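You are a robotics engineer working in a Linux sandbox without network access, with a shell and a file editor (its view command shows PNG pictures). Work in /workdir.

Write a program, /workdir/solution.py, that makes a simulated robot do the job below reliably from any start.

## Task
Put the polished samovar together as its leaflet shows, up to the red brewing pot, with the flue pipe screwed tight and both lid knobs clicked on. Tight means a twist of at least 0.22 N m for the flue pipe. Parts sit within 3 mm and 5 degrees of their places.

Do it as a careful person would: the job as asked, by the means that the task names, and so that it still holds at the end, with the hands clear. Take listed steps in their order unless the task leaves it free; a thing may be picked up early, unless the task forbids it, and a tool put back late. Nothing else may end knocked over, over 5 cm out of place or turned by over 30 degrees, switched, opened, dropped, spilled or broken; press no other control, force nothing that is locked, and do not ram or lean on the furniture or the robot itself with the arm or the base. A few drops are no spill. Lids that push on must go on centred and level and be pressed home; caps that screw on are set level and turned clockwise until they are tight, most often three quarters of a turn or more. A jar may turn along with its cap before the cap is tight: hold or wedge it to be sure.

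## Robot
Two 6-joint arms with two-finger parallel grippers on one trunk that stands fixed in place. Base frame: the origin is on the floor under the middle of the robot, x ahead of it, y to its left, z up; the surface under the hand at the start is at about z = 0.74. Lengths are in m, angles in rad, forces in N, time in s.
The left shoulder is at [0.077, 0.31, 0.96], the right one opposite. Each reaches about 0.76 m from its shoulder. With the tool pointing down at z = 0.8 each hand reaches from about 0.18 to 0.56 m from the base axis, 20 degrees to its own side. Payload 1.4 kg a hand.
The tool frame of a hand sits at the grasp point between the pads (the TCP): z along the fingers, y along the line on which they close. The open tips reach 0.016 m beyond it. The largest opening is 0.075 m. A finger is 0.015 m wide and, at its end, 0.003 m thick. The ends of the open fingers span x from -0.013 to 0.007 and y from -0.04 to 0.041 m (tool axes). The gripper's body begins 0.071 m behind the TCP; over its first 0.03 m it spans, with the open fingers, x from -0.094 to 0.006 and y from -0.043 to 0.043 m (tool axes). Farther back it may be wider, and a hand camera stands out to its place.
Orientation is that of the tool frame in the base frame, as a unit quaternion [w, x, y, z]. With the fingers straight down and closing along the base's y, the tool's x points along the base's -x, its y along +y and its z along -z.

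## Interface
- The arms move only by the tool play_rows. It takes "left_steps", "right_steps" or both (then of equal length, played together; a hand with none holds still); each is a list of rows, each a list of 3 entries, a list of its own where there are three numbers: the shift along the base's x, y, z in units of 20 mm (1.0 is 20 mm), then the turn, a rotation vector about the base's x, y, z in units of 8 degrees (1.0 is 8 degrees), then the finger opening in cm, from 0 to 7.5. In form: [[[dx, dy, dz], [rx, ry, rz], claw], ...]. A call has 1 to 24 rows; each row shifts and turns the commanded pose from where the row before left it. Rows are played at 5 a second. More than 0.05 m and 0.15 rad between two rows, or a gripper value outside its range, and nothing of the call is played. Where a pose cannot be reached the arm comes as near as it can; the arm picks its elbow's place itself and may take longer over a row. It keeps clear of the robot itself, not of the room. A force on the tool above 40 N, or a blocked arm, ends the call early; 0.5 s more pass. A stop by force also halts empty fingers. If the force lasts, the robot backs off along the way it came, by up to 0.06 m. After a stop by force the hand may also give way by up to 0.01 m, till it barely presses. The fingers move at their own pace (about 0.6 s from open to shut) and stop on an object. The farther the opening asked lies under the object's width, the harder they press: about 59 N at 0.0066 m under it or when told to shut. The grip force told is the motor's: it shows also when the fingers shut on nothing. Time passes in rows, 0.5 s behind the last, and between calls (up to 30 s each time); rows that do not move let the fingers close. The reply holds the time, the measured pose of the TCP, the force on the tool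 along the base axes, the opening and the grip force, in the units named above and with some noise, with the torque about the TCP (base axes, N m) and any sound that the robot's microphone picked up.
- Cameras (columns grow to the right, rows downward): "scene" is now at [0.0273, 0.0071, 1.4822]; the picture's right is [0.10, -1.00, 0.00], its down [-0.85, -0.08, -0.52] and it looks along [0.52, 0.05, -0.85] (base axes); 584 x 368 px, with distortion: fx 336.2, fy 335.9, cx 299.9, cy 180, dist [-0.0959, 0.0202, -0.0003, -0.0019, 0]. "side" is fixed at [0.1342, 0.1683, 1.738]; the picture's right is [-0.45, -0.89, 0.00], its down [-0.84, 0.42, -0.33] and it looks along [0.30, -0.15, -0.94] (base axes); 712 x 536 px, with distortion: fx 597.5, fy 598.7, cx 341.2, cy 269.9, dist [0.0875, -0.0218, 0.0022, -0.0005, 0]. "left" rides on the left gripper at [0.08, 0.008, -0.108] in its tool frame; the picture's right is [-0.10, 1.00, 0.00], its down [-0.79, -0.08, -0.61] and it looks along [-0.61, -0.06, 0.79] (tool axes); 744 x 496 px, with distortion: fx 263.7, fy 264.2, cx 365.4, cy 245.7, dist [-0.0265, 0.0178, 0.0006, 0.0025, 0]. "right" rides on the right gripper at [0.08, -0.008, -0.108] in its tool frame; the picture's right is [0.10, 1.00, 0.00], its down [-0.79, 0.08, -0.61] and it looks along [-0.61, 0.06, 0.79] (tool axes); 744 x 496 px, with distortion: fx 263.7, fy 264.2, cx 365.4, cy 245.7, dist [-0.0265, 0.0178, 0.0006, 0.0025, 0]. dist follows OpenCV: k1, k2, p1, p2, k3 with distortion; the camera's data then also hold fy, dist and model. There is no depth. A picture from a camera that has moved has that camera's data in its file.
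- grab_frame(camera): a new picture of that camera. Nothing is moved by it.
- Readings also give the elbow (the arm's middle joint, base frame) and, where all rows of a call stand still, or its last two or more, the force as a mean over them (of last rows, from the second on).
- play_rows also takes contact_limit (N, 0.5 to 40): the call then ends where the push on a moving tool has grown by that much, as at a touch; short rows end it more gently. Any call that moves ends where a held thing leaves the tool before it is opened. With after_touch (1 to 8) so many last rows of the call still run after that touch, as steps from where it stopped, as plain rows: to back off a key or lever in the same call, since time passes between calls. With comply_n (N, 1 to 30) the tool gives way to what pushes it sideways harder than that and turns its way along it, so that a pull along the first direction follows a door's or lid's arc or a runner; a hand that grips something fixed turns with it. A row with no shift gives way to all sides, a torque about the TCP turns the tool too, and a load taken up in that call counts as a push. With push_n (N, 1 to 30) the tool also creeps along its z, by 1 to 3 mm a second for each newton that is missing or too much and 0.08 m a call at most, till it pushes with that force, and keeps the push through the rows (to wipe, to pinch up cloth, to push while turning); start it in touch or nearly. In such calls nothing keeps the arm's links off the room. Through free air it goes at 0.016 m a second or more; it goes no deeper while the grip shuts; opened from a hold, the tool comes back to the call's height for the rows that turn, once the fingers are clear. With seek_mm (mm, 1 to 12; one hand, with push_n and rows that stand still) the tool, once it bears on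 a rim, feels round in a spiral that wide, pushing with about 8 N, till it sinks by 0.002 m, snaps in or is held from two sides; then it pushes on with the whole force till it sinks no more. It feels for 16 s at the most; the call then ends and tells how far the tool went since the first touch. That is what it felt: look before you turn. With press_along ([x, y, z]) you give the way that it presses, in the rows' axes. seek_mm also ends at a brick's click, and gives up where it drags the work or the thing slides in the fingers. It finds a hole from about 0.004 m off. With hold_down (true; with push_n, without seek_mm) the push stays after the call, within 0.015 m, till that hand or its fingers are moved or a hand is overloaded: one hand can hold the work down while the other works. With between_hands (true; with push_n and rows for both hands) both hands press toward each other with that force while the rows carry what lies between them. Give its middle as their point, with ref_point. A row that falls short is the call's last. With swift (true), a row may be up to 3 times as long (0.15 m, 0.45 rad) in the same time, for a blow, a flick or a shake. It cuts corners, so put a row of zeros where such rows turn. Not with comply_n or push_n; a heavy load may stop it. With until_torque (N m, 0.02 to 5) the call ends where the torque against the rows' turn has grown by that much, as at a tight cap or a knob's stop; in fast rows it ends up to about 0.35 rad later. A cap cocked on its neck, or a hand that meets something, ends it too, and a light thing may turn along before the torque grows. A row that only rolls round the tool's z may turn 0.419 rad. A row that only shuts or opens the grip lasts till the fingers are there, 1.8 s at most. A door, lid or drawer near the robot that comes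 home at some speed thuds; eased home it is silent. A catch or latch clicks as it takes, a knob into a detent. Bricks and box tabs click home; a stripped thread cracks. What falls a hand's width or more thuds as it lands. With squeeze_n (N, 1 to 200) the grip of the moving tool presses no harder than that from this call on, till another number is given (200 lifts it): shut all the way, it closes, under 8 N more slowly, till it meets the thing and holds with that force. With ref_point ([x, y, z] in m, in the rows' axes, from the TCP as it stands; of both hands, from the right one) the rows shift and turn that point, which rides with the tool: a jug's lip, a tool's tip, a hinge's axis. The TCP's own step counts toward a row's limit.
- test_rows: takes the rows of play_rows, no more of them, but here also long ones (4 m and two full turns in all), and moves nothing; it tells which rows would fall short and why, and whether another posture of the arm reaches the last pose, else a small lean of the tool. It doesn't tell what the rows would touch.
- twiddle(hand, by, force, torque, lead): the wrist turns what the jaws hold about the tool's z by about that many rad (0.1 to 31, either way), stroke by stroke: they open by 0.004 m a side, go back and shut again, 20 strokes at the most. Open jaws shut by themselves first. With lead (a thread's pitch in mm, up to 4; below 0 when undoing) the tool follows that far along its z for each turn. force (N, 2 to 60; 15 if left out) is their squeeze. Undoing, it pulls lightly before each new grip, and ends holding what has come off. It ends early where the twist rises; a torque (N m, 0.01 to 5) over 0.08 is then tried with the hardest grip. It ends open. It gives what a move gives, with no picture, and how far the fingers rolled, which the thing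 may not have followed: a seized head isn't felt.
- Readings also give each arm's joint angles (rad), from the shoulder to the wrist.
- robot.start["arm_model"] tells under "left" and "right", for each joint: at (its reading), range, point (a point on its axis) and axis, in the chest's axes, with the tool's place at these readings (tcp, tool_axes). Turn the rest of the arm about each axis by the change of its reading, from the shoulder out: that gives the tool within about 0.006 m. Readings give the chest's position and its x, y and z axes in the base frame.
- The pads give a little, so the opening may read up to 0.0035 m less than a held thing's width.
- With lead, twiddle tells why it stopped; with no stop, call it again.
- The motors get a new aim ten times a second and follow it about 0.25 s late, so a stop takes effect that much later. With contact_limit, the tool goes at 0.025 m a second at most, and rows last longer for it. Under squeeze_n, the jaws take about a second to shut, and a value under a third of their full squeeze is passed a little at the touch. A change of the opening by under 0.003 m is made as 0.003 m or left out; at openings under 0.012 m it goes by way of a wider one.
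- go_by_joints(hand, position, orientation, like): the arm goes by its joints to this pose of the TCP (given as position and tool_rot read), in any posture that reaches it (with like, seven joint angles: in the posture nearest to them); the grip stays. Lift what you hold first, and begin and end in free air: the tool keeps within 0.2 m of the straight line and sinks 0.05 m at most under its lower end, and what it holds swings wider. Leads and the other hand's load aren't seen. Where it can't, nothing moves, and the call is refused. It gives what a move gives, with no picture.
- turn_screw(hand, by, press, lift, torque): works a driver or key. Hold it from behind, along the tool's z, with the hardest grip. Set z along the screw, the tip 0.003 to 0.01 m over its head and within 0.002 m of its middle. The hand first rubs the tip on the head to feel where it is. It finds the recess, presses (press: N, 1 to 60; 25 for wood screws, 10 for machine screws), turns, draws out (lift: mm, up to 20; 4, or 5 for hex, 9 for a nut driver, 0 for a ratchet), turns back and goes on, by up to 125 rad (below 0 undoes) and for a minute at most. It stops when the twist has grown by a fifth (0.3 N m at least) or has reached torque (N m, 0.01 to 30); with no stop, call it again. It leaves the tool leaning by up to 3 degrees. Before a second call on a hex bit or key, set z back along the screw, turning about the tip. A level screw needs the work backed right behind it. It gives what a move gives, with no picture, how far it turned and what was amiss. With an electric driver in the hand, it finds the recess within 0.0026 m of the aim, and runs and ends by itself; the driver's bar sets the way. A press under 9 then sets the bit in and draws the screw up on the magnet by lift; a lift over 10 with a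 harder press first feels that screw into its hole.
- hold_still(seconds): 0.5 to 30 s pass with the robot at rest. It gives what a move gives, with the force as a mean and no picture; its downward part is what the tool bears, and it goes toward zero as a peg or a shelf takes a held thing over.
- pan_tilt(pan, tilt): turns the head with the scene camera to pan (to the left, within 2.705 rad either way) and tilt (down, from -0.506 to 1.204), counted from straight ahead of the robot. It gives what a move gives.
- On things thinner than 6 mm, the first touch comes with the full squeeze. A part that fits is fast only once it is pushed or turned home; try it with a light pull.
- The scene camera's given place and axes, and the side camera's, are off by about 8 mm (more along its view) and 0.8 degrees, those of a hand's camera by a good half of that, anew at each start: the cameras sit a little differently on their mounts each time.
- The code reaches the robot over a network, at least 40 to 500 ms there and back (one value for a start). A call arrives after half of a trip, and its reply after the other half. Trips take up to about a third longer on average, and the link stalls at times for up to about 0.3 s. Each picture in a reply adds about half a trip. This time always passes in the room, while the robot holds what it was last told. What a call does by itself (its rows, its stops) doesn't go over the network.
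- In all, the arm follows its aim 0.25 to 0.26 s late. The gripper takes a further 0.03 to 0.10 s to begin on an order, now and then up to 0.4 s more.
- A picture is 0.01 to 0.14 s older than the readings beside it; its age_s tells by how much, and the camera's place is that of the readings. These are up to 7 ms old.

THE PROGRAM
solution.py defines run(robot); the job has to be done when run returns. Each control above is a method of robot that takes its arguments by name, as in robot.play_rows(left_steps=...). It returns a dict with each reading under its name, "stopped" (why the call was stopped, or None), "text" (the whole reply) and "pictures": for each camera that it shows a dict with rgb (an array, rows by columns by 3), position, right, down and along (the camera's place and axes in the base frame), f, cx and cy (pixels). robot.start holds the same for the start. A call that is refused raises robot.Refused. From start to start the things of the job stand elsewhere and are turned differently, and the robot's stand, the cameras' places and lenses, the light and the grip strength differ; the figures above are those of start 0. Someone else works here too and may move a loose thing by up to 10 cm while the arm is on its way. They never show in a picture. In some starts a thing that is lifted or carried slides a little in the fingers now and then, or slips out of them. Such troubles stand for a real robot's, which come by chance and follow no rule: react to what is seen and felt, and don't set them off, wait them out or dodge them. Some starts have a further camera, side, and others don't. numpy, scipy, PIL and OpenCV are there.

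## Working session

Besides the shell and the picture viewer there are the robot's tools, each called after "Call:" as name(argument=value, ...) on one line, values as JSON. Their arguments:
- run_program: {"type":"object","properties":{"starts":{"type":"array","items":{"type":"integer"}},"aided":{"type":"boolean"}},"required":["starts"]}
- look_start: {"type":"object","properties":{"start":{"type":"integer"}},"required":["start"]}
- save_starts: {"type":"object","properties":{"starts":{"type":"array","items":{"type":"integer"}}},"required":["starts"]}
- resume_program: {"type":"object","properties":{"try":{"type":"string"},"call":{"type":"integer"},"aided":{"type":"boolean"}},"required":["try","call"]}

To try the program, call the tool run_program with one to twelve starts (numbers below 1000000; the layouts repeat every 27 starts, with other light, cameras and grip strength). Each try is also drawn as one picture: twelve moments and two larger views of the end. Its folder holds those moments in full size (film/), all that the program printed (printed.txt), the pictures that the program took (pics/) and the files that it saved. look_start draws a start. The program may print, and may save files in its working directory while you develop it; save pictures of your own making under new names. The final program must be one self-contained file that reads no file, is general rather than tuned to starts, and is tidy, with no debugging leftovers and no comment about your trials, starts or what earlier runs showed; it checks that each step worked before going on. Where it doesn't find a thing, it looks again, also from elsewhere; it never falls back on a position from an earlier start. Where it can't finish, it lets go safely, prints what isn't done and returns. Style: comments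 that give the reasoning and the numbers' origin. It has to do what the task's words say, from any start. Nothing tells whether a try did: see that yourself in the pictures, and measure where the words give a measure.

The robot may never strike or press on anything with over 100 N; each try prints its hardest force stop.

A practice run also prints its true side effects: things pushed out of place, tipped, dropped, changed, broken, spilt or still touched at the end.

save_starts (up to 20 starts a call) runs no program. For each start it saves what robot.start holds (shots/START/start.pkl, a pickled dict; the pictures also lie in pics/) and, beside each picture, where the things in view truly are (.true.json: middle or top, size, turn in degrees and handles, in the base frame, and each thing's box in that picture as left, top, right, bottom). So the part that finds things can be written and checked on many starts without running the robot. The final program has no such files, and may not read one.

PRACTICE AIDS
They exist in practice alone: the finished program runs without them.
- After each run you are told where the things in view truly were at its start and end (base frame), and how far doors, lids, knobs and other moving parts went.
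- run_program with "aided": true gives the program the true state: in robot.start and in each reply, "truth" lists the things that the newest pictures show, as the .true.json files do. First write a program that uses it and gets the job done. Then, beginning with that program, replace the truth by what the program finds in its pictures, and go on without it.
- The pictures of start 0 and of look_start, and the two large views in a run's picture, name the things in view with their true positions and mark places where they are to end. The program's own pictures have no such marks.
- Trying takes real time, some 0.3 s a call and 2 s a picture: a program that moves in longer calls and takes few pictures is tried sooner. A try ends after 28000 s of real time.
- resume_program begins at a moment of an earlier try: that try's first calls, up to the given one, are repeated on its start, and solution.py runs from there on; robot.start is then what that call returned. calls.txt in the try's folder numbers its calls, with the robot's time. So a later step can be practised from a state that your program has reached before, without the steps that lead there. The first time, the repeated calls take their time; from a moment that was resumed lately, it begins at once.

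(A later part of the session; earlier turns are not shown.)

Call:
run_program(starts=[0,2,4,5,6,7,8,10,11,12,13,14], aided=true)

```text
start 0: the program ran to its end; ended at 1066 s after 542 calls; force stops 0; side effects: none; picture: runs/021_start0/film.png
truly, at the start (base frame, m): samovar foot middle [0.468, 0.079, 0.776], turned -87.0 degrees; vent ring middle [0.314, 0.321, 0.752], turned -174.0 degrees; samovar urn middle [0.468, 0.327, 0.796], turned 89.0 degrees; tap key middle [0.534, -0.236, 0.767], turned -174.0 degrees; samovar handle middle [0.614, -0.128, 0.757], turned -82.0 degrees; samovar handle middle [0.622, -0.187, 0.757], turned -82.0 degrees; samovar lid middle [0.477, -0.068, 0.753], turned -88.0 degrees; samovar crown middle [0.341, 0.108, 0.754], turned 119.0 degrees; red brewing pot middle [0.349, -0.198, 0.769], turned -78.0 degrees; brewing pot lid middle [0.443, -0.225, 0.754], turned -106.0 degrees; flue pipe middle [0.618, 0.058, 0.757], turned -62.0 degrees; lid knob middle [0.603, 0.169, 0.749], turned 15.0 degrees; lid knob middle [0.476, 0.206, 0.749], turned -122.0 degrees; large gear middle [0.365, 0.705, 0.764], turned -90.0 degrees; gear cover middle [0.475, 0.67, 0.754], turned -90.0 degrees; paddle beater middle [0.605, 0.6, 0.809], turned -90.0 degrees
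truly, at the end (base frame, m): samovar foot middle [0.349, 0.041, 0.776], turned -99.0 degrees; vent ring middle [0.348, 0.041, 0.782], turned 177.0 degrees; samovar urn middle [0.33, 0.019, 0.843], turned -38.0 degrees; tap key middle [0.293, -0.026, 0.841], turned 142.0 degrees; samovar handle middle [0.411, -0.009, 0.877], turned -38.0 degrees; samovar handle middle [0.284, 0.093, 0.877], turned -38.0 degrees; samovar lid middle [0.349, 0.041, 0.906], turned -38.0 degrees; samovar crown middle [0.341, 0.191, 0.754], turned 119.0 degrees; red brewing pot middle [0.349, -0.198, 0.769], turned -78.0 degrees; brewing pot lid middle [0.443, -0.225, 0.754], turned -106.0 degrees; flue pipe middle [0.349, 0.041, 0.866], turned 88.0 degrees; lid knob middle [0.603, 0.169, 0.749], turned 15.0 degrees; lid knob middle [0.476, 0.206, 0.749], turned -122.0 degrees; large gear middle [0.365, 0.705, 0.764], turned -90.0 degrees; gear cover middle [0.475, 0.67, 0.754], turned -90.0 degrees
CHECK key:3.1mm,0d,t0 knob:270.8mm,0d,t0 knob:270.3mm,0d,t0 crown:233.7mm,0d,t0 pot:312.3mm,-40d,t0 cap:378.3mm,0d,t0 cpu 49 ['507:something has been moved', '538:Giving up: the lid cannot be found. Not fitt']

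start 2: the program ran to its end; ended at 1213 s after 760 calls; force stops 0; side effects: none; picture: runs/021_start2/film.png
truly, at the start (base frame, m): samovar foot middle [0.458, 0.075, 0.776], turned -159.0 degrees; vent ring middle [0.616, 0.136, 0.752], turned 127.0 degrees; samovar urn middle [0.415, 0.338, 0.796], turned -75.0 degrees; tap key middle [0.666, 0.05, 0.767], turned 163.0 degrees; samovar handle middle [0.628, -0.144, 0.757], turned -97.0 degrees; samovar handle middle [0.62, -0.203, 0.757], turned -97.0 degrees; samovar lid middle [0.494, -0.148, 0.753], turned -92.0 degrees; samovar crown middle [0.311, -0.011, 0.754], turned -118.0 degrees; red brewing pot middle [0.344, -0.146, 0.769], turned -59.0 degrees; brewing pot lid middle [0.41, -0.255, 0.754], turned 90.0 degrees; flue pipe middle [0.626, 0.308, 0.757], turned -10.0 degrees; lid knob middle [0.606, 0.035, 0.749], turned -149.0 degrees; lid knob middle [0.336, 0.179, 0.749], turned -113.0 degrees; polishing holder middle [0.628, -0.143, 0.753], turned -97.0 degrees
truly, at the end (base frame, m): samovar foot middle [0.337, 0.034, 0.776], turned -159.0 degrees; vent ring middle [0.337, 0.033, 0.782], turned 102.0 degrees; samovar urn middle [0.319, 0.011, 0.843], turned -40.0 degrees; tap key middle [0.282, -0.034, 0.841], turned -39.0 degrees; samovar handle middle [0.399, -0.018, 0.877], turned -40.0 degrees; samovar handle middle [0.275, 0.086, 0.877], turned -40.0 degrees; samovar lid middle [0.337, 0.034, 0.906], turned -39.0 degrees; samovar crown middle [0.337, 0.034, 0.933], turned 142.0 degrees; red brewing pot middle [0.336, 0.033, 0.97], turned -40.0 degrees; brewing pot lid middle [0.337, 0.034, 1.006], turned 170.0 degrees; flue pipe middle [0.337, 0.034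, 0.866], turned 156.0 degrees; lid knob middle [0.372, 0.006, 0.916], turned -159.0 degrees; lid knob middle [0.303, 0.061, 0.916], turned -139.0 degrees; large gear middle [0.365, 0.705, 0.764], turned -90.0 degrees
OK 2.1 cpu 54 []

start 4: the program ran to its end; ended at 1081 s after 774 calls; force stops 0; side effects: none; picture: runs/021_start4/film.png
truly, at the start (base frame, m): samovar foot middle [0.453, -0.009, 0.776], turned -92.0 degrees; vent ring middle [0.312, -0.005, 0.752], turned 21.0 degrees; samovar urn middle [0.45, 0.284, 0.796], turned -156.0 degrees; tap key middle [0.555, 0.013, 0.767], turned -128.0 degrees; samovar handle middle [0.565, -0.223, 0.757], turned -93.0 degrees; samovar handle middle [0.562, -0.283, 0.757], turned -93.0 degrees; samovar lid middle [0.427, -0.156, 0.753], turned -80.0 degrees; samovar crown middle [0.295, -0.094, 0.754], turned 77.0 degrees; red brewing pot middle [0.268, -0.258, 0.769], turned 138.0 degrees; brewing pot lid middle [0.477, -0.323, 0.754], turned -145.0 degrees; flue pipe middle [0.442, 0.105, 0.757], turned 3.0 degrees; lid knob middle [0.281, 0.181, 0.749], turned -43.0 degrees; lid knob middle [0.606, -0.053, 0.749], turned -31.0 degrees; polishing holder middle [0.565, -0.222, 0.753], turned -93.0 degrees
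truly, at the end (base frame, m): samovar foot middle [0.341, 0.021, 0.776], turned -101.0 degrees; vent ring middle [0.341, 0.021, 0.782], turned -65.0 degrees; samovar urn middle [0.322, 0.0, 0.843], turned -41.0 degrees; tap key middle [0.284, -0.042, 0.841], turned 139.0 degrees; samovar handle middle [0.402, -0.031, 0.877], turned -41.0 degrees; samovar handle middle [0.281, 0.075, 0.877], turned -41.0 degrees; samovar lid middle [0.342, 0.02, 0.906], turned -41.0 degrees; samovar crown middle [0.341, 0.022, 0.933], turned 95.0 degrees; red brewing pot middle [0.341, 0.022, 0.97], turned -42.0 degrees; brewing pot lid middle [0.341, 0.022, 1.006], turned -96.0 degrees; flue pipe middle [0.341, 0.021, 0.866], turned -2.0 degrees; lid knob middle [0.309, 0.05, 0.916], turned 6.0 degrees; lid knob middle [0.375, -0.009, 0.916], turned 48.0 degrees; large gear middle [0.315, 0.605, 0.764], turned -90.0 degrees; gear cover middle [0.425, 0.57, 0.754], turned -90.0 degrees
OK 2.0 cpu 56 ['696:the brewing pot does not sit right']

start 5: the program ran to its end; ended at 1213 s after 777 calls; force stops 0; side effects: none; picture: runs/021_start5/film.png
truly, at the start (base frame, m): samovar foot middle [0.52, 0.092, 0.776], turned 119.0 degrees; vent ring middle [0.32, 0.18, 0.752], turned -90.0 degrees; samovar urn middle [0.51, 0.322, 0.796], turned -173.0 degrees; tap key middle [0.296, -0.103, 0.767], turned 49.0 degrees; samovar handle middle [0.575, -0.14, 0.757], turned -73.0 degrees; samovar handle middle [0.593, -0.197, 0.757], turned -73.0 degrees; samovar lid middle [0.401, -0.135, 0.753], turned -85.0 degrees; samovar crown middle [0.288, 0.008, 0.754], turned 120.0 degrees; red brewing pot middle [0.318, -0.274, 0.769], turned -156.0 degrees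; brewing pot lid middle [0.498, -0.288, 0.754], turned 102.0 degrees; flue pipe middle [0.355, 0.113, 0.757], turned 168.0 degrees; lid knob middle [0.258, 0.223, 0.749], turned -98.0 degrees; lid knob middle [0.462, -0.034, 0.749], turned 49.0 degrees; polishing holder middle [0.575, -0.139, 0.753], turned -73.0 degrees
truly, at the end (base frame, m): samovar foot middle [0.346, 0.015, 0.776], turned 77.0 degrees; vent ring middle [0.346, 0.015, 0.782], turned -45.0 degrees; samovar urn middle [0.328, -0.008, 0.843], turned -40.0 degrees; tap key middle [0.292, -0.052, 0.841], turned -40.0 degrees; samovar handle middle [0.407, -0.038, 0.877], turned -40.0 degrees; samovar handle middle [0.284, 0.066, 0.877], turned -40.0 degrees; samovar lid middle [0.346, 0.015, 0.906], turned -40.0 degrees; samovar crown middle [0.346, 0.016, 0.933], turned 169.0 degrees; red brewing pot middle [0.345, 0.016, 0.97], turned -41.0 degrees; brewing pot lid middle [0.346, 0.016, 1.006], turned 151.0 degrees; flue pipe middle [0.346, 0.015, 0.866], turned 124.0 degrees; lid knob middle [0.379, -0.014, 0.916], turned -62.0 degrees; lid knob middle [0.312, 0.043, 0.916], turned 54.0 degrees; large gear middle [0.315, 0.655, 0.764], turned -90.0 degrees; gear cover middle [0.425, 0.62, 0.754], turned -90.0 degrees
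OK 1.7 cpu 59 []

start 6: the program ran to its end; ended at 1320 s after 779 calls; force stops 0; side effects: none; picture: runs/021_start6/film.png
truly, at the start (base frame, m): samovar foot middle [0.448, 0.219, 0.776], turned 81.0 degrees; vent ring middle [0.587, 0.187, 0.752], turned -126.0 degrees; samovar urn middle [0.439, 0.539, 0.796], turned -174.0 degrees; tap key middle [0.563, -0.18, 0.767], turned -175.0 degrees; samovar handle middle [0.59, -0.017, 0.757], turned -91.0 degrees; samovar handle middle [0.589, -0.077, 0.757], turned -91.0 degrees; samovar lid middle [0.467, 0.064, 0.753], turned -92.0 degrees; samovar crown middle [0.346, -0.002, 0.754], turned 85.0 degrees; red brewing pot middle [0.442, -0.123, 0.769], turned -120.0 degrees; brewing pot lid middle [0.694, -0.109, 0.754], turned -134.0 degrees; flue pipe middle [0.611, 0.367, 0.757], turned -140.0 degrees; lid knob middle [0.374, 0.099, 0.749], turned -141.0 degrees; lid knob middle [0.437, 0.325, 0.749], turned 109.0 degrees; large gear middle [0.365, 0.805, 0.764], turned -90.0 degrees; gear cover middle [0.475, 0.77, 0.754], turned -90.0 degrees
truly, at the end (base frame, m): samovar foot middle [0.371, 0.099, 0.776], turned 80.0 degrees; vent ring middle [0.371, 0.099, 0.782], turned -151.0 degrees; samovar urn middle [0.352, 0.076, 0.843], turned -40.0 degrees; tap key middle [0.314, 0.032, 0.841], turned 144.0 degrees; samovar handle middle [0.433, 0.047, 0.877], turned -40.0 degrees; samovar handle middle [0.309, 0.151, 0.877], turned -40.0 degrees; samovar lid middle [0.37, 0.098, 0.906], turned -40.0 degrees; samovar crown middle [0.371, 0.098, 0.933], turned 125.0 degrees; red brewing pot middle [0.371, 0.098, 0.97], turned -42.0 degrees; brewing pot lid middle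 [0.372, 0.099, 1.006], turned -98.0 degrees; flue pipe middle [0.371, 0.099, 0.866], turned -166.0 degrees; lid knob middle [0.404, 0.069, 0.916], turned -150.0 degrees; lid knob middle [0.337, 0.127, 0.916], turned 68.0 degrees; large gear middle [0.365, 0.805, 0.764], turned -90.0 degrees
CHECK key:2.1mm,4d,t0 cpu 57 []

start 7: the program ran to its end; ended at 1497 s after 854 calls; force stops 0; side effects: none; picture: runs/021_start7/film.png
truly, at the start (base frame, m): samovar foot middle [0.498, 0.124, 0.776], turned 86.0 degrees; vent ring middle [0.583, 0.382, 0.752], turned 4.0 degrees; samovar urn middle [0.424, 0.389, 0.796], turned -9.0 degrees; tap key middle [0.296, 0.202, 0.767], turned 127.0 degrees; samovar handle middle [0.579, -0.059, 0.757], turned -92.0 degrees; samovar handle middle [0.577, -0.119, 0.757], turned -92.0 degrees; samovar lid middle [0.44, -0.015, 0.753], turned -90.0 degrees; samovar crown middle [0.321, 0.029, 0.754], turned -126.0 degrees; red brewing pot middle [0.394, -0.137, 0.769], turned 0.0 degrees; brewing pot lid middle [0.283, -0.228, 0.754], turned 140.0 degrees; flue pipe middle [0.61, 0.29, 0.757], turned 74.0 degrees; lid knob middle [0.359, 0.115, 0.749], turned 24.0 degrees; lid knob middle [0.323, -0.044, 0.749], turned -18.0 degrees; large gear middle [0.315, 0.755, 0.764], turned -90.0 degrees; gear cover middle [0.425, 0.72, 0.754], turned -90.0 degrees; paddle beater middle [0.555, 0.65, 0.809], turned -90.0 degrees
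truly, at the end (base frame, m): samovar foot middle [0.313, 0.02, 0.776], turned 73.0 degrees; vent ring middle [0.313, 0.019, 0.782], turned -84.0 degrees; samovar urn middle [0.299, -0.006, 0.843], turned -30.0 degrees; tap key middle [0.271, -0.056, 0.841], turned -30.0 degrees; samovar handle middle [0.384, -0.021, 0.877], turned -30.0 degrees; samovar handle middle [0.242, 0.059, 0.877], turned -30.0 degrees; samovar lid middle [0.313, 0.02, 0.906], turned -30.0 degrees; samovar crown middle [0.312, 0.021, 0.933], turned -126.0 degrees; red brewing pot middle [0.312, 0.021, 0.97], turned -30.0 degrees; brewing pot lid middle [0.312, 0.02, 1.006], turned 155.0 degrees; flue pipe middle [0.313, 0.02, 0.866], turned 137.0 degrees; lid knob middle [0.275, 0.042, 0.916], turned 11.0 degrees; lid knob middle [0.351, -0.002, 0.916], turned -50.0 degrees; large gear middle [0.315, 0.755, 0.764], turned -90.0 degrees; gear cover middle [0.425, 0.72, 0.754], turned -90.0 degrees
CHECK foot:0.0mm,-17d,t0 cpu 66 []

start 8: the program ran to its end; ended at 1112 s after 697 calls; force stops 0; side effects: none; picture: runs/021_start8/film.png
truly, at the start (base frame, m): samovar foot middle [0.487, 0.033, 0.776], turned -98.0 degrees; vent ring middle [0.321, 0.168, 0.752], turned -15.0 degrees; samovar urn middle [0.513, 0.348, 0.796], turned 21.0 degrees; tap key middle [0.511, -0.319, 0.767], turned -130.0 degrees; samovar handle middle [0.591, -0.179, 0.757], turned -66.0 degrees; samovar handle middle [0.615, -0.234, 0.757], turned -66.0 degrees; samovar lid middle [0.44, -0.115, 0.753], turned -90.0 degrees; samovar crown middle [0.302, -0.162, 0.754], turned -135.0 degrees; red brewing pot middle [0.297, -0.299, 0.769], turned 170.0 degrees; brewing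 pot lid middle [0.442, -0.279, 0.754], turned 53.0 degrees; flue pipe middle [0.321, 0.307, 0.757], turned -67.0 degrees; lid knob middle [0.556, 0.192, 0.749], turned -125.0 degrees; lid knob middle [0.466, 0.158, 0.749], turned -24.0 degrees; polishing holder middle [0.591, -0.179, 0.753], turned -66.0 degrees
truly, at the end (base frame, m): samovar foot middle [0.342, 0.031, 0.776], turned -108.0 degrees; vent ring middle [0.341, 0.031, 0.782], turned -28.0 degrees; samovar urn middle [0.323, 0.009, 0.843], turned -39.0 degrees; tap key middle [0.287, -0.036, 0.841], turned -39.0 degrees; samovar handle middle [0.404, -0.02, 0.877], turned -40.0 degrees; samovar handle middle [0.278, 0.083, 0.877], turned -39.0 degrees; samovar lid middle [0.341, 0.031, 0.906], turned -39.0 degrees; samovar crown middle [0.342, 0.031, 0.933], turned -113.0 degrees; red brewing pot middle [0.341, 0.033, 0.97], turned -40.0 degrees; brewing pot lid middle [0.342, 0.032, 1.006], turned 73.0 degrees; flue pipe middle [0.342, 0.031, 0.866], turned -120.0 degrees; lid knob middle [0.375, 0.003, 0.916], turned -148.0 degrees; lid knob middle [0.307, 0.058, 0.916], turned -49.0 degrees; large gear middle [0.315, 0.655, 0.764], turned -90.0 degrees; gear cover middle [0.425, 0.62, 0.754], turned -90.0 degrees
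CHECK foot:0.0mm,-9d,t0 cpu 51 []

start 10: the program ran to its end; ended at 944 s after 580 calls; force stops 0; side effects: none; picture: runs/021_start10/film.png
truly, at the start (base frame, m): samovar foot middle [0.588, 0.143, 0.776], turned -67.0 degrees; vent ring middle [0.366, 0.234, 0.752], turned -14.0 degrees; samovar urn middle [0.446, 0.464, 0.796], turned 159.0 degrees; tap key middle [0.525, -0.148, 0.767], turned -155.0 degrees; samovar handle middle [0.659, -0.078, 0.757], turned -88.0 degrees; samovar handle middle [0.661, -0.138, 0.757], turned -88.0 degrees; samovar lid middle [0.49, -0.023, 0.753], turned -91.0 degrees; samovar crown middle [0.316, -0.026, 0.754], turned -10.0 degrees; red brewing pot middle [0.363, -0.157, 0.769], turned -1.0 degrees; brewing pot lid middle [0.434, 0.097, 0.754], turned -92.0 degrees; flue pipe middle [0.622, 0.33, 0.757], turned -83.0 degrees; lid knob middle [0.337, 0.082, 0.749], turned -89.0 degrees; lid knob middle [0.436, 0.21, 0.749], turned 21.0 degrees
truly, at the end (base frame, m): samovar foot middle [0.343, 0.041, 0.776], turned -105.0 degrees; vent ring middle [0.343, 0.041, 0.782], turned -45.0 degrees; samovar urn middle [0.323, 0.021, 0.843], turned -46.0 degrees; tap key middle [0.344, 0.436, 0.747], turned -78.0 degrees; samovar handle middle [0.399, -0.017, 0.877], turned -46.0 degrees; samovar handle middle [0.66, -0.139, 0.757], turned -88.0 degrees; samovar lid middle [0.49, -0.023, 0.753], turned -91.0 degrees; samovar crown middle [0.342, -0.107, 0.754], turned -11.0 degrees; red brewing pot middle [0.348, -0.23, 0.769], turned -1.0 degrees; brewing pot lid middle [0.377, 0.257, 0.754], turned -93.0 degrees; flue pipe middle [0.343, 0.041, 0.866], turned -77.0 degrees; lid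 knob middle [0.291, 0.53, 0.749], turned 1.0 degrees; lid knob middle [0.436, 0.21, 0.749], turned 21.0 degrees; large gear middle [0.365, 0.755, 0.764], turned -90.0 degrees
CHECK key:468.6mm,-32d,t100 handle:161.6mm,0d,t28 lid:221.6mm,-45d,t0 knob:268.4mm,0d,t0 knob:249.0mm,0d,t0 crown:232.3mm,0d,t0 pot:337.4mm,45d,t0 cap:333. cpu 52 ['26:something has been moved', '206:stopped in row 14 (left hand): the held thin', '220:something has been moved', '274:stopped in row 24 (left hand): the held thin', '544:stopped in row 14 (left hand): the held thin', '576:Giving up: the tap key cannot be found. Not ']

start 11: the program ran to its end; ended at 1108 s after 803 calls; force stops 0; side effects: none; picture: runs/021_start11/film.png
truly, at the start (base frame, m): samovar foot middle [0.468, 0.195, 0.776], turned 44.0 degrees; vent ring middle [0.621, 0.105, 0.752], turned -8.0 degrees; samovar urn middle [0.529, 0.435, 0.796], turned -163.0 degrees; tap key middle [0.657, 0.037, 0.767], turned -49.0 degrees; samovar handle middle [0.623, -0.1, 0.757], turned -82.0 degrees; samovar handle middle [0.632, -0.16, 0.757], turned -82.0 degrees; samovar lid middle [0.49, -0.147, 0.753], turned -90.0 degrees; samovar crown middle [0.323, 0.208, 0.754], turned -38.0 degrees; red brewing pot middle [0.366, -0.17, 0.769], turned 88.0 degrees; brewing pot lid middle [0.381, 0.022, 0.754], turned 49.0 degrees; flue pipe middle [0.633, 0.227, 0.757], turned 50.0 degrees; lid knob middle [0.529, 0.083, 0.749], turned 118.0 degrees; lid knob middle [0.32, 0.044, 0.749], turned -41.0 degrees
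truly, at the end (base frame, m): samovar foot middle [0.352, 0.031, 0.776], turned 18.0 degrees; vent ring middle [0.351, 0.031, 0.782], turned -36.0 degrees; samovar urn middle [0.332, 0.009, 0.843], turned -43.0 degrees; tap key middle [0.294, -0.033, 0.841], turned -42.0 degrees; samovar handle middle [0.411, -0.026, 0.877], turned -43.0 degrees; samovar handle middle [0.292, 0.085, 0.877], turned -43.0 degrees; samovar lid middle [0.351, 0.031, 0.906], turned -43.0 degrees; samovar crown middle [0.351, 0.03, 0.933], turned -52.0 degrees; red brewing pot middle [0.35, 0.03, 0.97], turned -43.0 degrees; brewing pot lid middle [0.351, 0.03, 1.006], turned 5.0 degrees; flue pipe middle [0.352, 0.031, 0.866], turned -145.0 degrees; lid knob middle [0.318, 0.061, 0.916], turned 105.0 degrees; lid knob middle [0.383, 0.001, 0.916], turned -39.0 degrees; large gear middle [0.365, 0.705, 0.764], turned -90.0 degrees; gear cover middle [0.475, 0.67, 0.754], turned -90.0 degrees
OK 2.2 cpu 57 []

start 12: the program ran to its end; ended at 1140 s after 781 calls; force stops 0; side effects: none; picture: runs/021_start12/film.png
truly, at the start (base frame, m): samovar foot middle [0.486, 0.072, 0.776], turned -177.0 degrees; vent ring middle [0.336, 0.263, 0.752], turned -146.0 degrees; samovar urn middle [0.561, 0.271, 0.796], turned -111.0 degrees; tap key middle [0.621, -0.154, 0.767], turned -3.0 degrees; samovar handle middle [0.542, -0.291, 0.757], turned -87.0 degrees; samovar handle middle [0.545, -0.351, 0.757], turned -87.0 degrees; samovar lid middle [0.478, -0.094, 0.753], turned -115.0 degrees; samovar crown middle [0.347, -0.045, 0.754], turned -80.0 degrees; red brewing pot middle [0.343, -0.188, 0.769], turned -86.0 degrees; brewing pot lid middle [0.606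, -0.087, 0.754], turned -145.0 degrees; flue pipe middle [0.601, 0.066, 0.757], turned 83.0 degrees; lid knob middle [0.297, 0.14, 0.749], turned -160.0 degrees; lid knob middle [0.337, 0.195, 0.749], turned 99.0 degrees; polishing holder middle [0.542, -0.29, 0.753], turned -87.0 degrees
truly, at the end (base frame, m): samovar foot middle [0.339, 0.023, 0.776], turned 140.0 degrees; vent ring middle [0.339, 0.023, 0.782], turned 172.0 degrees; samovar urn middle [0.32, 0.002, 0.843], turned -41.0 degrees; tap key middle [0.282, -0.042, 0.841], turned -41.0 degrees; samovar handle middle [0.398, -0.03, 0.877], turned -41.0 degrees; samovar handle middle [0.276, 0.075, 0.877], turned -40.0 degrees; samovar lid middle [0.34, 0.024, 0.906], turned -40.0 degrees; samovar crown middle [0.34, 0.022, 0.933], turned -120.0 degrees; red brewing pot middle [0.339, 0.023, 0.97], turned -41.0 degrees; brewing pot lid middle [0.339, 0.023, 1.006], turned -111.0 degrees; flue pipe middle [0.339, 0.023, 0.866], turned -113.0 degrees; lid knob middle [0.306, 0.052, 0.916], turned 144.0 degrees; large gear middle [0.365, 0.605, 0.764], turned -90.0 degrees; gear cover middle [0.475, 0.57, 0.754], turned -90.0 degrees
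OK 2.2 cpu 59 ['26:something has been moved']

start 13: the program ran to its end; ended at 290 s after 168 calls; force stops 0; side effects: sv foot is still touched; picture: runs/021_start13/film.png
truly, at the start (base frame, m): samovar foot middle [0.455, 0.041, 0.776], turned -31.0 degrees; vent ring middle [0.334, 0.179, 0.752], turned -144.0 degrees; samovar urn middle [0.524, 0.298, 0.796], turned -60.0 degrees; tap key middle [0.656, -0.108, 0.767], turned 102.0 degrees; samovar handle middle [0.577, -0.226, 0.757], turned -86.0 degrees; samovar handle middle [0.581, -0.286, 0.757], turned -86.0 degrees; samovar lid middle [0.413, -0.167, 0.753], turned -103.0 degrees; samovar crown middle [0.364, -0.35, 0.754], turned -13.0 degrees; red brewing pot middle [0.589, -0.382, 0.769], turned -7.0 degrees; brewing pot lid middle [0.62, -0.048, 0.754], turned -85.0 degrees; flue pipe middle [0.619, 0.063, 0.757], turned -19.0 degrees; lid knob middle [0.309, -0.206, 0.749], turned 11.0 degrees; lid knob middle [0.34, 0.07, 0.749], turned 147.0 degrees; polishing holder middle [0.576, -0.225, 0.753], turned -86.0 degrees
truly, at the end (base frame, m): samovar foot middle [0.331, 0.061, 1.019], turned -26.0 degrees; vent ring middle [0.363, 0.07, 0.752], turned -130.0 degrees; samovar urn middle [0.524, 0.298, 0.796], turned -60.0 degrees; tap key middle [0.656, -0.108, 0.767], turned 102.0 degrees; samovar handle middle [0.577, -0.226, 0.757], turned -86.0 degrees; samovar handle middle [0.581, -0.286, 0.757], turned -86.0 degrees; samovar lid middle [0.413, -0.167, 0.753], turned -103.0 degrees; samovar crown middle [0.364, -0.35, 0.754], turned -13.0 degrees; red brewing pot middle [0.589, -0.382, 0.769], turned -7.0 degrees; brewing pot lid middle [0.62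, -0.048, 0.754], turned -85.0 degrees; flue pipe middle [0.619, 0.063, 0.757], turned -19.0 degrees; lid knob middle [0.309, -0.206, 0.749], turned 11.0 degrees; lid knob middle [0.374, 0.331, 0.749], turned -151.0 degrees; polishing holder middle [0.576, -0.225, 0.753], turned -86.0 degrees; samovar leaflet middle [0.805, -0.004, 0.873], turned -90.0 degrees
CHECK ring:44.8mm,0d,t0 urn:335.9mm,0d,t0 pipe:307.9mm,0d,t90 key:425.4mm,-18d,t0 handle:322.0mm,0d,t14 handle:473.3mm,0d,t14 lid:286.6mm,-43d,t0 knob:286. cpu 19 ['79:the left hand does not get to its place', '94:the left hand does not get to its place', '110:the left hand does not get to its place', '125:the left hand does not get to its place', '140:the left hand does not get to its place', '155:the left hand does not get to its place']

start 14: the program ran to its end; ended at 1063 s after 792 calls; force stops 0; side effects: none; picture: runs/021_start14/film.png
truly, at the start (base frame, m): samovar foot middle [0.457, 0.195, 0.776], turned -90.0 degrees; vent ring middle [0.281, 0.394, 0.752], turned 146.0 degrees; samovar urn middle [0.448, 0.4, 0.796], turned 91.0 degrees; tap key middle [0.656, -0.064, 0.767], turned -167.0 degrees; samovar handle middle [0.555, -0.069, 0.757], turned -90.0 degrees; samovar handle middle [0.555, -0.129, 0.757], turned -90.0 degrees; samovar lid middle [0.44, -0.015, 0.753], turned -90.0 degrees; samovar crown middle [0.302, -0.021, 0.754], turned 162.0 degrees; red brewing pot middle [0.282, -0.16, 0.769], turned -43.0 degrees; brewing pot lid middle [0.413, -0.145, 0.754], turned 32.0 degrees; flue pipe middle [0.589, 0.239, 0.757], turned 76.0 degrees; lid knob middle [0.434, 0.099, 0.749], turned -177.0 degrees; lid knob middle [0.324, 0.084, 0.749],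 turned 172.0 degrees; polishing holder middle [0.555, -0.068, 0.753], turned -90.0 degrees
truly, at the end (base frame, m): samovar foot middle [0.325, 0.092, 0.776], turned -98.0 degrees; vent ring middle [0.324, 0.092, 0.782], turned 95.0 degrees; samovar urn middle [0.307, 0.069, 0.843], turned -37.0 degrees; tap key middle [0.272, 0.023, 0.841], turned -37.0 degrees; samovar handle middle [0.389, 0.045, 0.877], turned -37.0 degrees; samovar handle middle [0.258, 0.141, 0.877], turned -37.0 degrees; samovar lid middle [0.324, 0.092, 0.906], turned -36.0 degrees; samovar crown middle [0.325, 0.091, 0.933], turned 170.0 degrees; red brewing pot middle [0.326, 0.092, 0.97], turned -37.0 degrees; brewing pot lid middle [0.326, 0.091, 1.006], turned 42.0 degrees; flue pipe middle [0.325, 0.092, 0.866], turned 58.0 degrees; lid knob middle [0.36, 0.066, 0.916], turned 160.0 degrees; lid knob middle [0.288, 0.117, 0.916], turned 134.0 degrees; large gear middle [0.315, 0.755, 0.764], turned -90.0 degrees; gear cover middle [0.425, 0.72, 0.754], turned -90.0 degrees
OK 2.4 cpu 57 []
```

```bash
cd /workdir; cat tools/lg.sh; bash tools/lg.sh 021 13 55 100 200
```

```text
#!/bin/bash
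# lg.sh RUN START from to [width] [grep -v pattern]
awk -v a=$3 -v b=$4 '{n=substr($1,2)+0} n>=a&&n<=b' /workdir/runs/$(printf %03d $1)_start$2/log.txt | grep -vE "${6:-^$}" | sed -E 's/ +/ /g; s/^\[([0-9]+) [0-9]+s\]/\1/' | cut -c1-${5:-170}
56 HOLD
58 HOLD
59 look l foot83 lid77 | pipe q61 d2.3,0.3 [702.5 38.1 756.7] t89.9 true [619. 63.] [740. 774.] t90 y-19.0 | TURN pipe lead 3.0 yaw 161
59 VIEW urn left d 0.24 el 50 apart [] cpu 0.0
59 way l 2 [ 0.4 0.6 1.4 1. 0. -0.7]
62 HOLD
63 look l | urn q75 d0.5,0.1 [566.7 310.5 740. ] t0.2 true [524. 298.] [740. 852.] t0 y-60.0 | TURN urn lead 0.5 yaw -60
63 VIEW urn right d 0.24 el 36 apart [65] cpu 0.1
63 way l 1 [ 1.3 -0.1 1.8 1.2 0. 0. ]
64 way r 1 [ 1. 1.1 1.1 -0.1 0.2 -1.6]
68 HOLD
70 HOLD
72 HOLD
73 look r ring79 | urn q64 d0.4,0.1 [566.6 310.1 740.1] t0.1 true [524. 298.] [740. 852.] t0 y-60.0 | TURN urn lead 11.1 yaw -60
73 === STATE 0surveyed cpu 19
73 MOVE knob left cost 1.3 tilt 12 w 18 from [356.3 68.1] to [391.7 299.9 740. ]
73 way r 1 [-1.3 -0.1 1.8 1.2 -0. -0. ]
75 way l 1 [-0.7 0.5 1.9 0.5 -0. 0. ]
78 HOLD
80 HOLD
82 HOLD
83 look l ring71 foot76 knob77
84 glide l err [-1.4 -0.1 -0.1] z 781.0 [1.5, -0.7, 0.5] L
85 glide l err [ 0.1 0.2 -0.5] z 780.6 [0.7, -0.2, -0.3] L
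87 HOLD
89 HOLD
91 HOLD
92 look l ring71 foot76 | knob q78 d0.1,0.0 [356.3 68.5 739.9] t0.0 true [340. 70.] [740. 759.] t0 y147.0
93 glide l err [-0.9 0.4 -2. ] z 757.7 [1.1, -0.2, 0.8] L
94 glide l err [-0.7 1.3 -1.2] z 758.5 [0.1, 0.7, -0.5] L
95 glide l err [-0.7 -0.6 0.5] z 760.2 [0.6, -1.6, -2.0] L
98 opening 8.0 width 16.3 52.8
99 glide l err [ 0.2 -0.1 -1. ] z 778.9 [0.1, 0.2, -2.4] 
100 look l ring71 foot77 | knob q82 d1.0,0.4 [356.1 68.2 778.8] t0.4 true [340. 69.] [779. 798.] t0 y148.0
100 way l 2 [-0. 0.4 2.2 0.4 0. 0.2]
```

```bash
cd /workdir && cat src/j_eyes.py src/j_a_search.py
```

```text
# ----------------------------------------------------------------------------
# Looking
# ----------------------------------------------------------------------------

GONE = 0.2  # the quality of fit under which a thing is surely not there


class Eyes:
    def __init__(self, robot, world):
        self.robot, self.world = robot, world
        self.head = Body(world, None, pose())
        self.head_camera = Body(world, self.head, pose(), spread((8, 8, 14), 0.8))
        for arm in world.arms:
            self.see_fingers(arm, Picture(robot.start["pictures"][arm.side], arm.camera))

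    def see_fingers(self, arm, picture):
        """The fingers show how the camera sits on its mount."""
        for finger in arm.fingers.values():
            self.world.sight([picture], finger)

    def picture(self, arm=None):
        """A new picture from a hand, or from the head."""
        def grab(name, camera):
            return Picture(self.robot.grab_frame(camera=name)["pictures"][name], camera)

        if not arm:
            picture = grab("scene", self.head_camera)
            self.head.local = picture.told
            return picture
        # A picture is a little older than the place told with it, so the arm has to be at rest.
        for attempt in range(4):
            if attempt:
                arm.take_in(self.robot.hold_still(seconds=0.5))
            picture = grab(arm.side, arm.camera)
            off = change_between(arm.reading @ arm.mount, picture.told)
            if length(off[:3]) < 2.5 * MM:
                arm.mount = nudged(arm.mount, 0.05 * off)  # single readings are rounded; their mean is not
                break
        arm.read_pose(picture.told @ inverse(arm.mount))
        arm.renew_play()
        if not arm.held:
            self.see_fingers(arm, picture)
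        return picture

    def take_bearings(self, picture, count, but=()):
        """Places the camera by the `count` things that show best. Gives the quality of each that was tried."""
        eye, qualities = picture.camera.pose()[:3, 3], {}
        for thing in sorted(self.world.things, key=lambda t: length(t.middle() - eye) / np.sqrt(t.shape.radius)):
            # The leaflet's drawings are known too roughly to go by.
            if count and thing.found and thing not in but and thing.kind is not LEAFLET and isinstance(thing.root(), Thing):
                if (quality := self.world.sight([picture], thing)) is not None:
                    qualities[thing] = quality
                    count -= quality > FITS
        return qualities

    def take_stock(self, picture, within=FAR):
        """Checks all loose things near the camera, and gives up those that are not where they were."""
        things, eye = self.world.things, picture.camera.pose()[:3, 3]
        qualities = self.take_bearings(picture, len(things), [t for t in things if length(t.middle() - eye) > within])
        for thing in things:
            if thing.found and not (thing.seat and thing.parent) and qualities.get(largest := thing.group()[0], 1) < FITS:
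                if (self.track([picture], largest, thing) or 0) < FITS and qualities[largest] < GONE:
                    thing.set_found(False)

    def track(self, pictures, seen, moved):
        """Fits the thing `seen`, allowing that `moved` has been pushed a little or has slid in the fingers."""
        def guess():
            if isinstance(moved.parent, Linkage):
                self.world.loosen(moved, spread((3, 0.7, 5), (2, 5, 2)), moved.parent.pose() @ pose(at=PAD))
            elif moved.parent:
                self.world.loosen(moved, spread(3, 5))
            else:
                self.world.loosen(moved, spread((5, 5, 0.1), (0.1, 0.1, 8)), pose(at=moved.pose()[:3, 3]))
            return 0.05
        return self.world.sight(pictures, seen, [lambda: 0, guess])

    def look(self, arms, thing, under=None):
        """Fits `thing`, and the part `under` it, to new pictures from these hands. Gives them, and the thing's quality."""
        pictures = [self.picture(arm) for arm in arms]
        for picture in pictures:
            self.take_bearings(picture, 2, [thing, under])
        if under:
            self.track(pictures, under, under.root())
        return pictures, self.track(pictures, thing.group()[0], thing)

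    def check(self, arms, thing, under=None):
        """Looks, and gives `thing` up if it is not there."""
        pictures, quality = self.look(arms, thing, under)
        if quality is not None and quality < CHANCE:
            thing.set_found(False)
            raise Setback(f"{thing} is not where it should be")
        return pictures

    def search(self, arm=None):
        """Takes a picture, and looks in it for all that is missing."""
        self.take_stock(picture := self.picture(arm))
        search = Search(self.world, picture)
        for thing in self.world.things:
            if not thing.found and (thing.parent is None or thing.parent.found):
                search.find(thing)
        return search

    def tell_turn(self, picture, thing, turns, to_beat=0.0):
        """Tries `thing` changed by each of `turns`. Gives the lead of the one that fits best, in edge points, and
        takes it if that lead is over `to_beat`."""
        def guess(by):
            self.world.turn(thing, by)
            self.world.loosen(thing, spread(0.5, (0, 0, 8)))
            return 0

        seen = thing.group()[0]
        trials = self.world.trials([picture], seen, [functools.partial(guess, by) for by in turns])
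        if not trials or trials[0].quality < FITS:
            return 0
        same = seen.kind.alike(trials[0].pose)
        lead = trials[0].evidence - max((trial.evidence for trial in trials if all(
            length(change_between(T, trial.pose)[3:]) > 14 * DEG for T in same)), default=0)
        if lead > to_beat:
            self.world.restore(trials[0].state)
        return lead


# ----------------------------------------------------------------------------
# Finding things on the table
# ----------------------------------------------------------------------------

CELL = 5 * MM
GRID = np.moveaxis(np.mgrid[0.1:1.0:CELL, -0.6:0.95:CELL], 0, -1)  # all that the arms can reach, and the leaflet


class Search:
    """A search of one picture for things that are missing."""

    def __init__(self, world, picture):
        self.world, self.picture = world, picture
        self.unexplained = np.ones(picture.size[::-1], np.float32)
        self.depth = self.unexplained * FAR
        self.pixels = picture.grid(2)
        self.rays = picture.rays(self.pixels + 0.5)
        self.explain(world.placed(picture.camera))

    def explain(self, placed):
        """Takes what these shapes account for, and what they hide, out of the search."""
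        camera, (x, y) = self.picture.camera.pose(), self.pixels.T
        t, finish, owner = cast(camera[:3, 3], self.rays @ camera[:3, :3].T, placed)
        explained, depth = np.zeros_like(self.depth), np.full_like(self.depth, FAR)
        explained[y, x] = (owner >= 0) * np.where(finish == HAND, 1, ramp(self.picture.likeness[finish, y, x], 0, 0.5))
        explained[y, x] *= finish != WHITE
        depth[y, x] = t
        self.unexplained *= 1 - cv2.dilate(explained, np.ones((4, 4)))
        self.depth = np.minimum(self.depth, cv2.erode(depth, np.ones((2, 2))))

    def plan_view(self, image, z):
        """The image as laid out on the level z, over GRID."""
        points = apply(inverse(self.picture.camera.pose()), np.dstack([GRID, np.full(GRID.shape[:2], z)]))
        pixels = self.picture.project(points)
        shows = self.picture.holds(pixels) & (points[..., 2] > 0.05) & (length(points) < sampled(self.depth, pixels))
        return sampled(image, pixels) * shows

    def likely(self, places):
        """Another kit lies along the table, with like knobs. Ours keeps within 0.4 m of its large parts."""
        large = [thing.first_place[1] for thing in self.world.things
                 if thing.first_place is not None and thing.kind in (URN, FOOT, LID, POT)]
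        return 1 - 0.8 * ramp(np.abs(places[..., 1] - np.mean(large)), 0.42, 0.55) if len(large) == 4 else 1

    def spots(self, thing):
        """Where `thing` matches the picture's colours: a score and the likeliest poses for each spot."""
        picture, camera = self.picture, self.picture.camera.pose()
        group = [(each.shape, inverse(thing.pose()) @ each.pose()) for each in thing.group()]
        others, mark = self.world.placed(picture.camera), group[0][0].exact[0]
        centre = apply(group[0][1], mark.centre)

        def matches(lies, at, reach):
            """Each way of lying at its best place near `at`: (area explained, score, pose), the best first."""
            found = []
            for T in lies:
                T = shifted(T, np.r_[at - apply(T, centre)[:2], 0])
                spot = apply(inverse(camera) @ T, centre)
                patch = Patch(picture, camera, [(shape, T @ local) for shape, local in group] + others, len(group))
                shifts = np.mgrid[-1:1:13j, -1:1:13j].reshape(2, -1).T * reach * picture.focal[0] / length(spot)
                scores = patch.scores(picture.likeness, self.unexplained, shifts) * ramp(patch.area, 0, 20)
                ray = picture.rays(picture.project(spot) + shifts[scores.argmax()]) @ camera[:3, :3].T
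                T = shifted(T, on_level(camera[:3, 3], ray, apply(T, centre)[2])[0] - apply(T, centre))
                found.append(((scores.max() - 0.2) * patch.area, scores.max(), T))
            return sorted(found, key=lambda match: -match[0])

        # Where to begin: patches of its main finish that are of about its size.
        lies = [T for rest in thing.kind.rests[:None if thing.strayed else 1] for T in thing.kind.ways_to_lie(rest)]
        plan, table = (self.plan_view(image, apply(lies[0], centre)[2]) for image in (
            picture.likeness[mark.finish] * self.unexplained, picture.likeness[[TABLE, WHITE]].max(0)))
        near, round_it, table = (cv2.GaussianBlur(image, (0, 0), share * min(mark.radius, 0.05) / CELL)
                                 for image, share in ((plan, 0.45), (plan, 1.3), (table, 2)))
        # The table's edges are lines along x or y that are longer than any part.
        lines = [cv2.morphologyEx(near, cv2.MORPH_OPEN, np.ones(size)) for size in ((1, 45), (45, 1))]
        promise = (near - np.max([0.8 * round_it, *lines], 0)) * ramp(table, -0.3, 0.7) * self.likely(GRID)
        for _ in range(8):
            if promise.max() < 0.04:
                return
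            seed = GRID.reshape(-1, 2)[promise.argmax()]
            promise[length(GRID - seed) < 1.3 * mark.radius + 0.01] = 0
            _, score, T = matches(lies[::3], seed, min(mark.radius, 0.03) + 8 * MM)[0]
            if score > 0.2:
                poses, close = [], matches(lies, seed := apply(T, centre)[:2], 10 * MM)
                for *_, T in close:
                    if all(length(change_between(T, other)[3:]) > 25 * DEG for other in poses):
                        poses.append(T)
                promise[length(GRID - seed) < 1.3 * mark.radius] = 0
                yield close[0][1] * self.likely(seed), poses[:3]

    def finds(self, thing):
        """Of the spots, those where its edges fit as well: (merit, trial) for each."""
        world, camera = self.world, self.picture.camera

        def guess(T):
            middle = pose(at=apply(T, thing.shape.centre))
            world.reset(thing, None, T, spread((30, 30, 0.3), (0.2, 0.2, 8)), middle)
            ray = pose(swing(EZ, (middle - camera.pose())[:3, 3] + 1e-9))
            world.insist(camera, thing, T, spread((2, 2, 999), 999), middle @ ray)
            return 0

        for score, poses in self.spots(thing):
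            if score > 0.4:
                for trial in world.trials([self.picture], thing.group()[0], [functools.partial(guess, T) for T in poses])[:1]:
                    if (merit := score + 2 * trial.quality) > 1.8:  # the thing itself scores about 0.85 + 2 * 0.7
                        yield merit, trial

    def find(self, thing):
        finds = list(self.finds(thing))
        # Foot and lid look alike, and so do ring and crown: a spot is left to the one that it suits better.
        for other in self.world.things:
            if not other.found and {thing.kind, other.kind} in ({FOOT, LID}, {RING, CROWN}):
                for rival, its in self.finds(other):
                    finds = [(merit, own) for merit, own in finds
                             if merit > rival or length((own.pose - its.pose)[:2, 3]) > 30 * MM]
        if finds:
            self.world.restore(max(finds, key=lambda find: find[0])[1].state)
            self.world.loosen(thing, spread((1, 1, 0), (0, 0, 3)), pose(at=thing.middle()))
            thing.set_found(True)
            for each in thing.group():
                each.first_place = each.middle() if each.first_place is None else each.first_place
            self.explain([(each.shape, each.pose()) for each in thing.group()])

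    def clutter(self):
        """Points that stand for the colourful things which are no part of the job. From one picture
        they are taken to fill each column that is hidden from the table up, to 0.13 m."""
        colourful = (length(self.picture.looks[..., 1:]) > 0.2) * self.unexplained
        known = cKDTree(np.vstack([thing.skin()[:, :2] for thing in self.world.things if thing.found]))
        filled, layers = known.query(GRID, distance_upper_bound=22 * MM)[0] > 1, []
        for z in TABLE_Z + np.arange(0.004, 0.13, 0.008):
            filled &= self.plan_view(colourful, z) > 0.5
            layers.append(np.insert(GRID[filled], 2, z, axis=1))
        return layers
```

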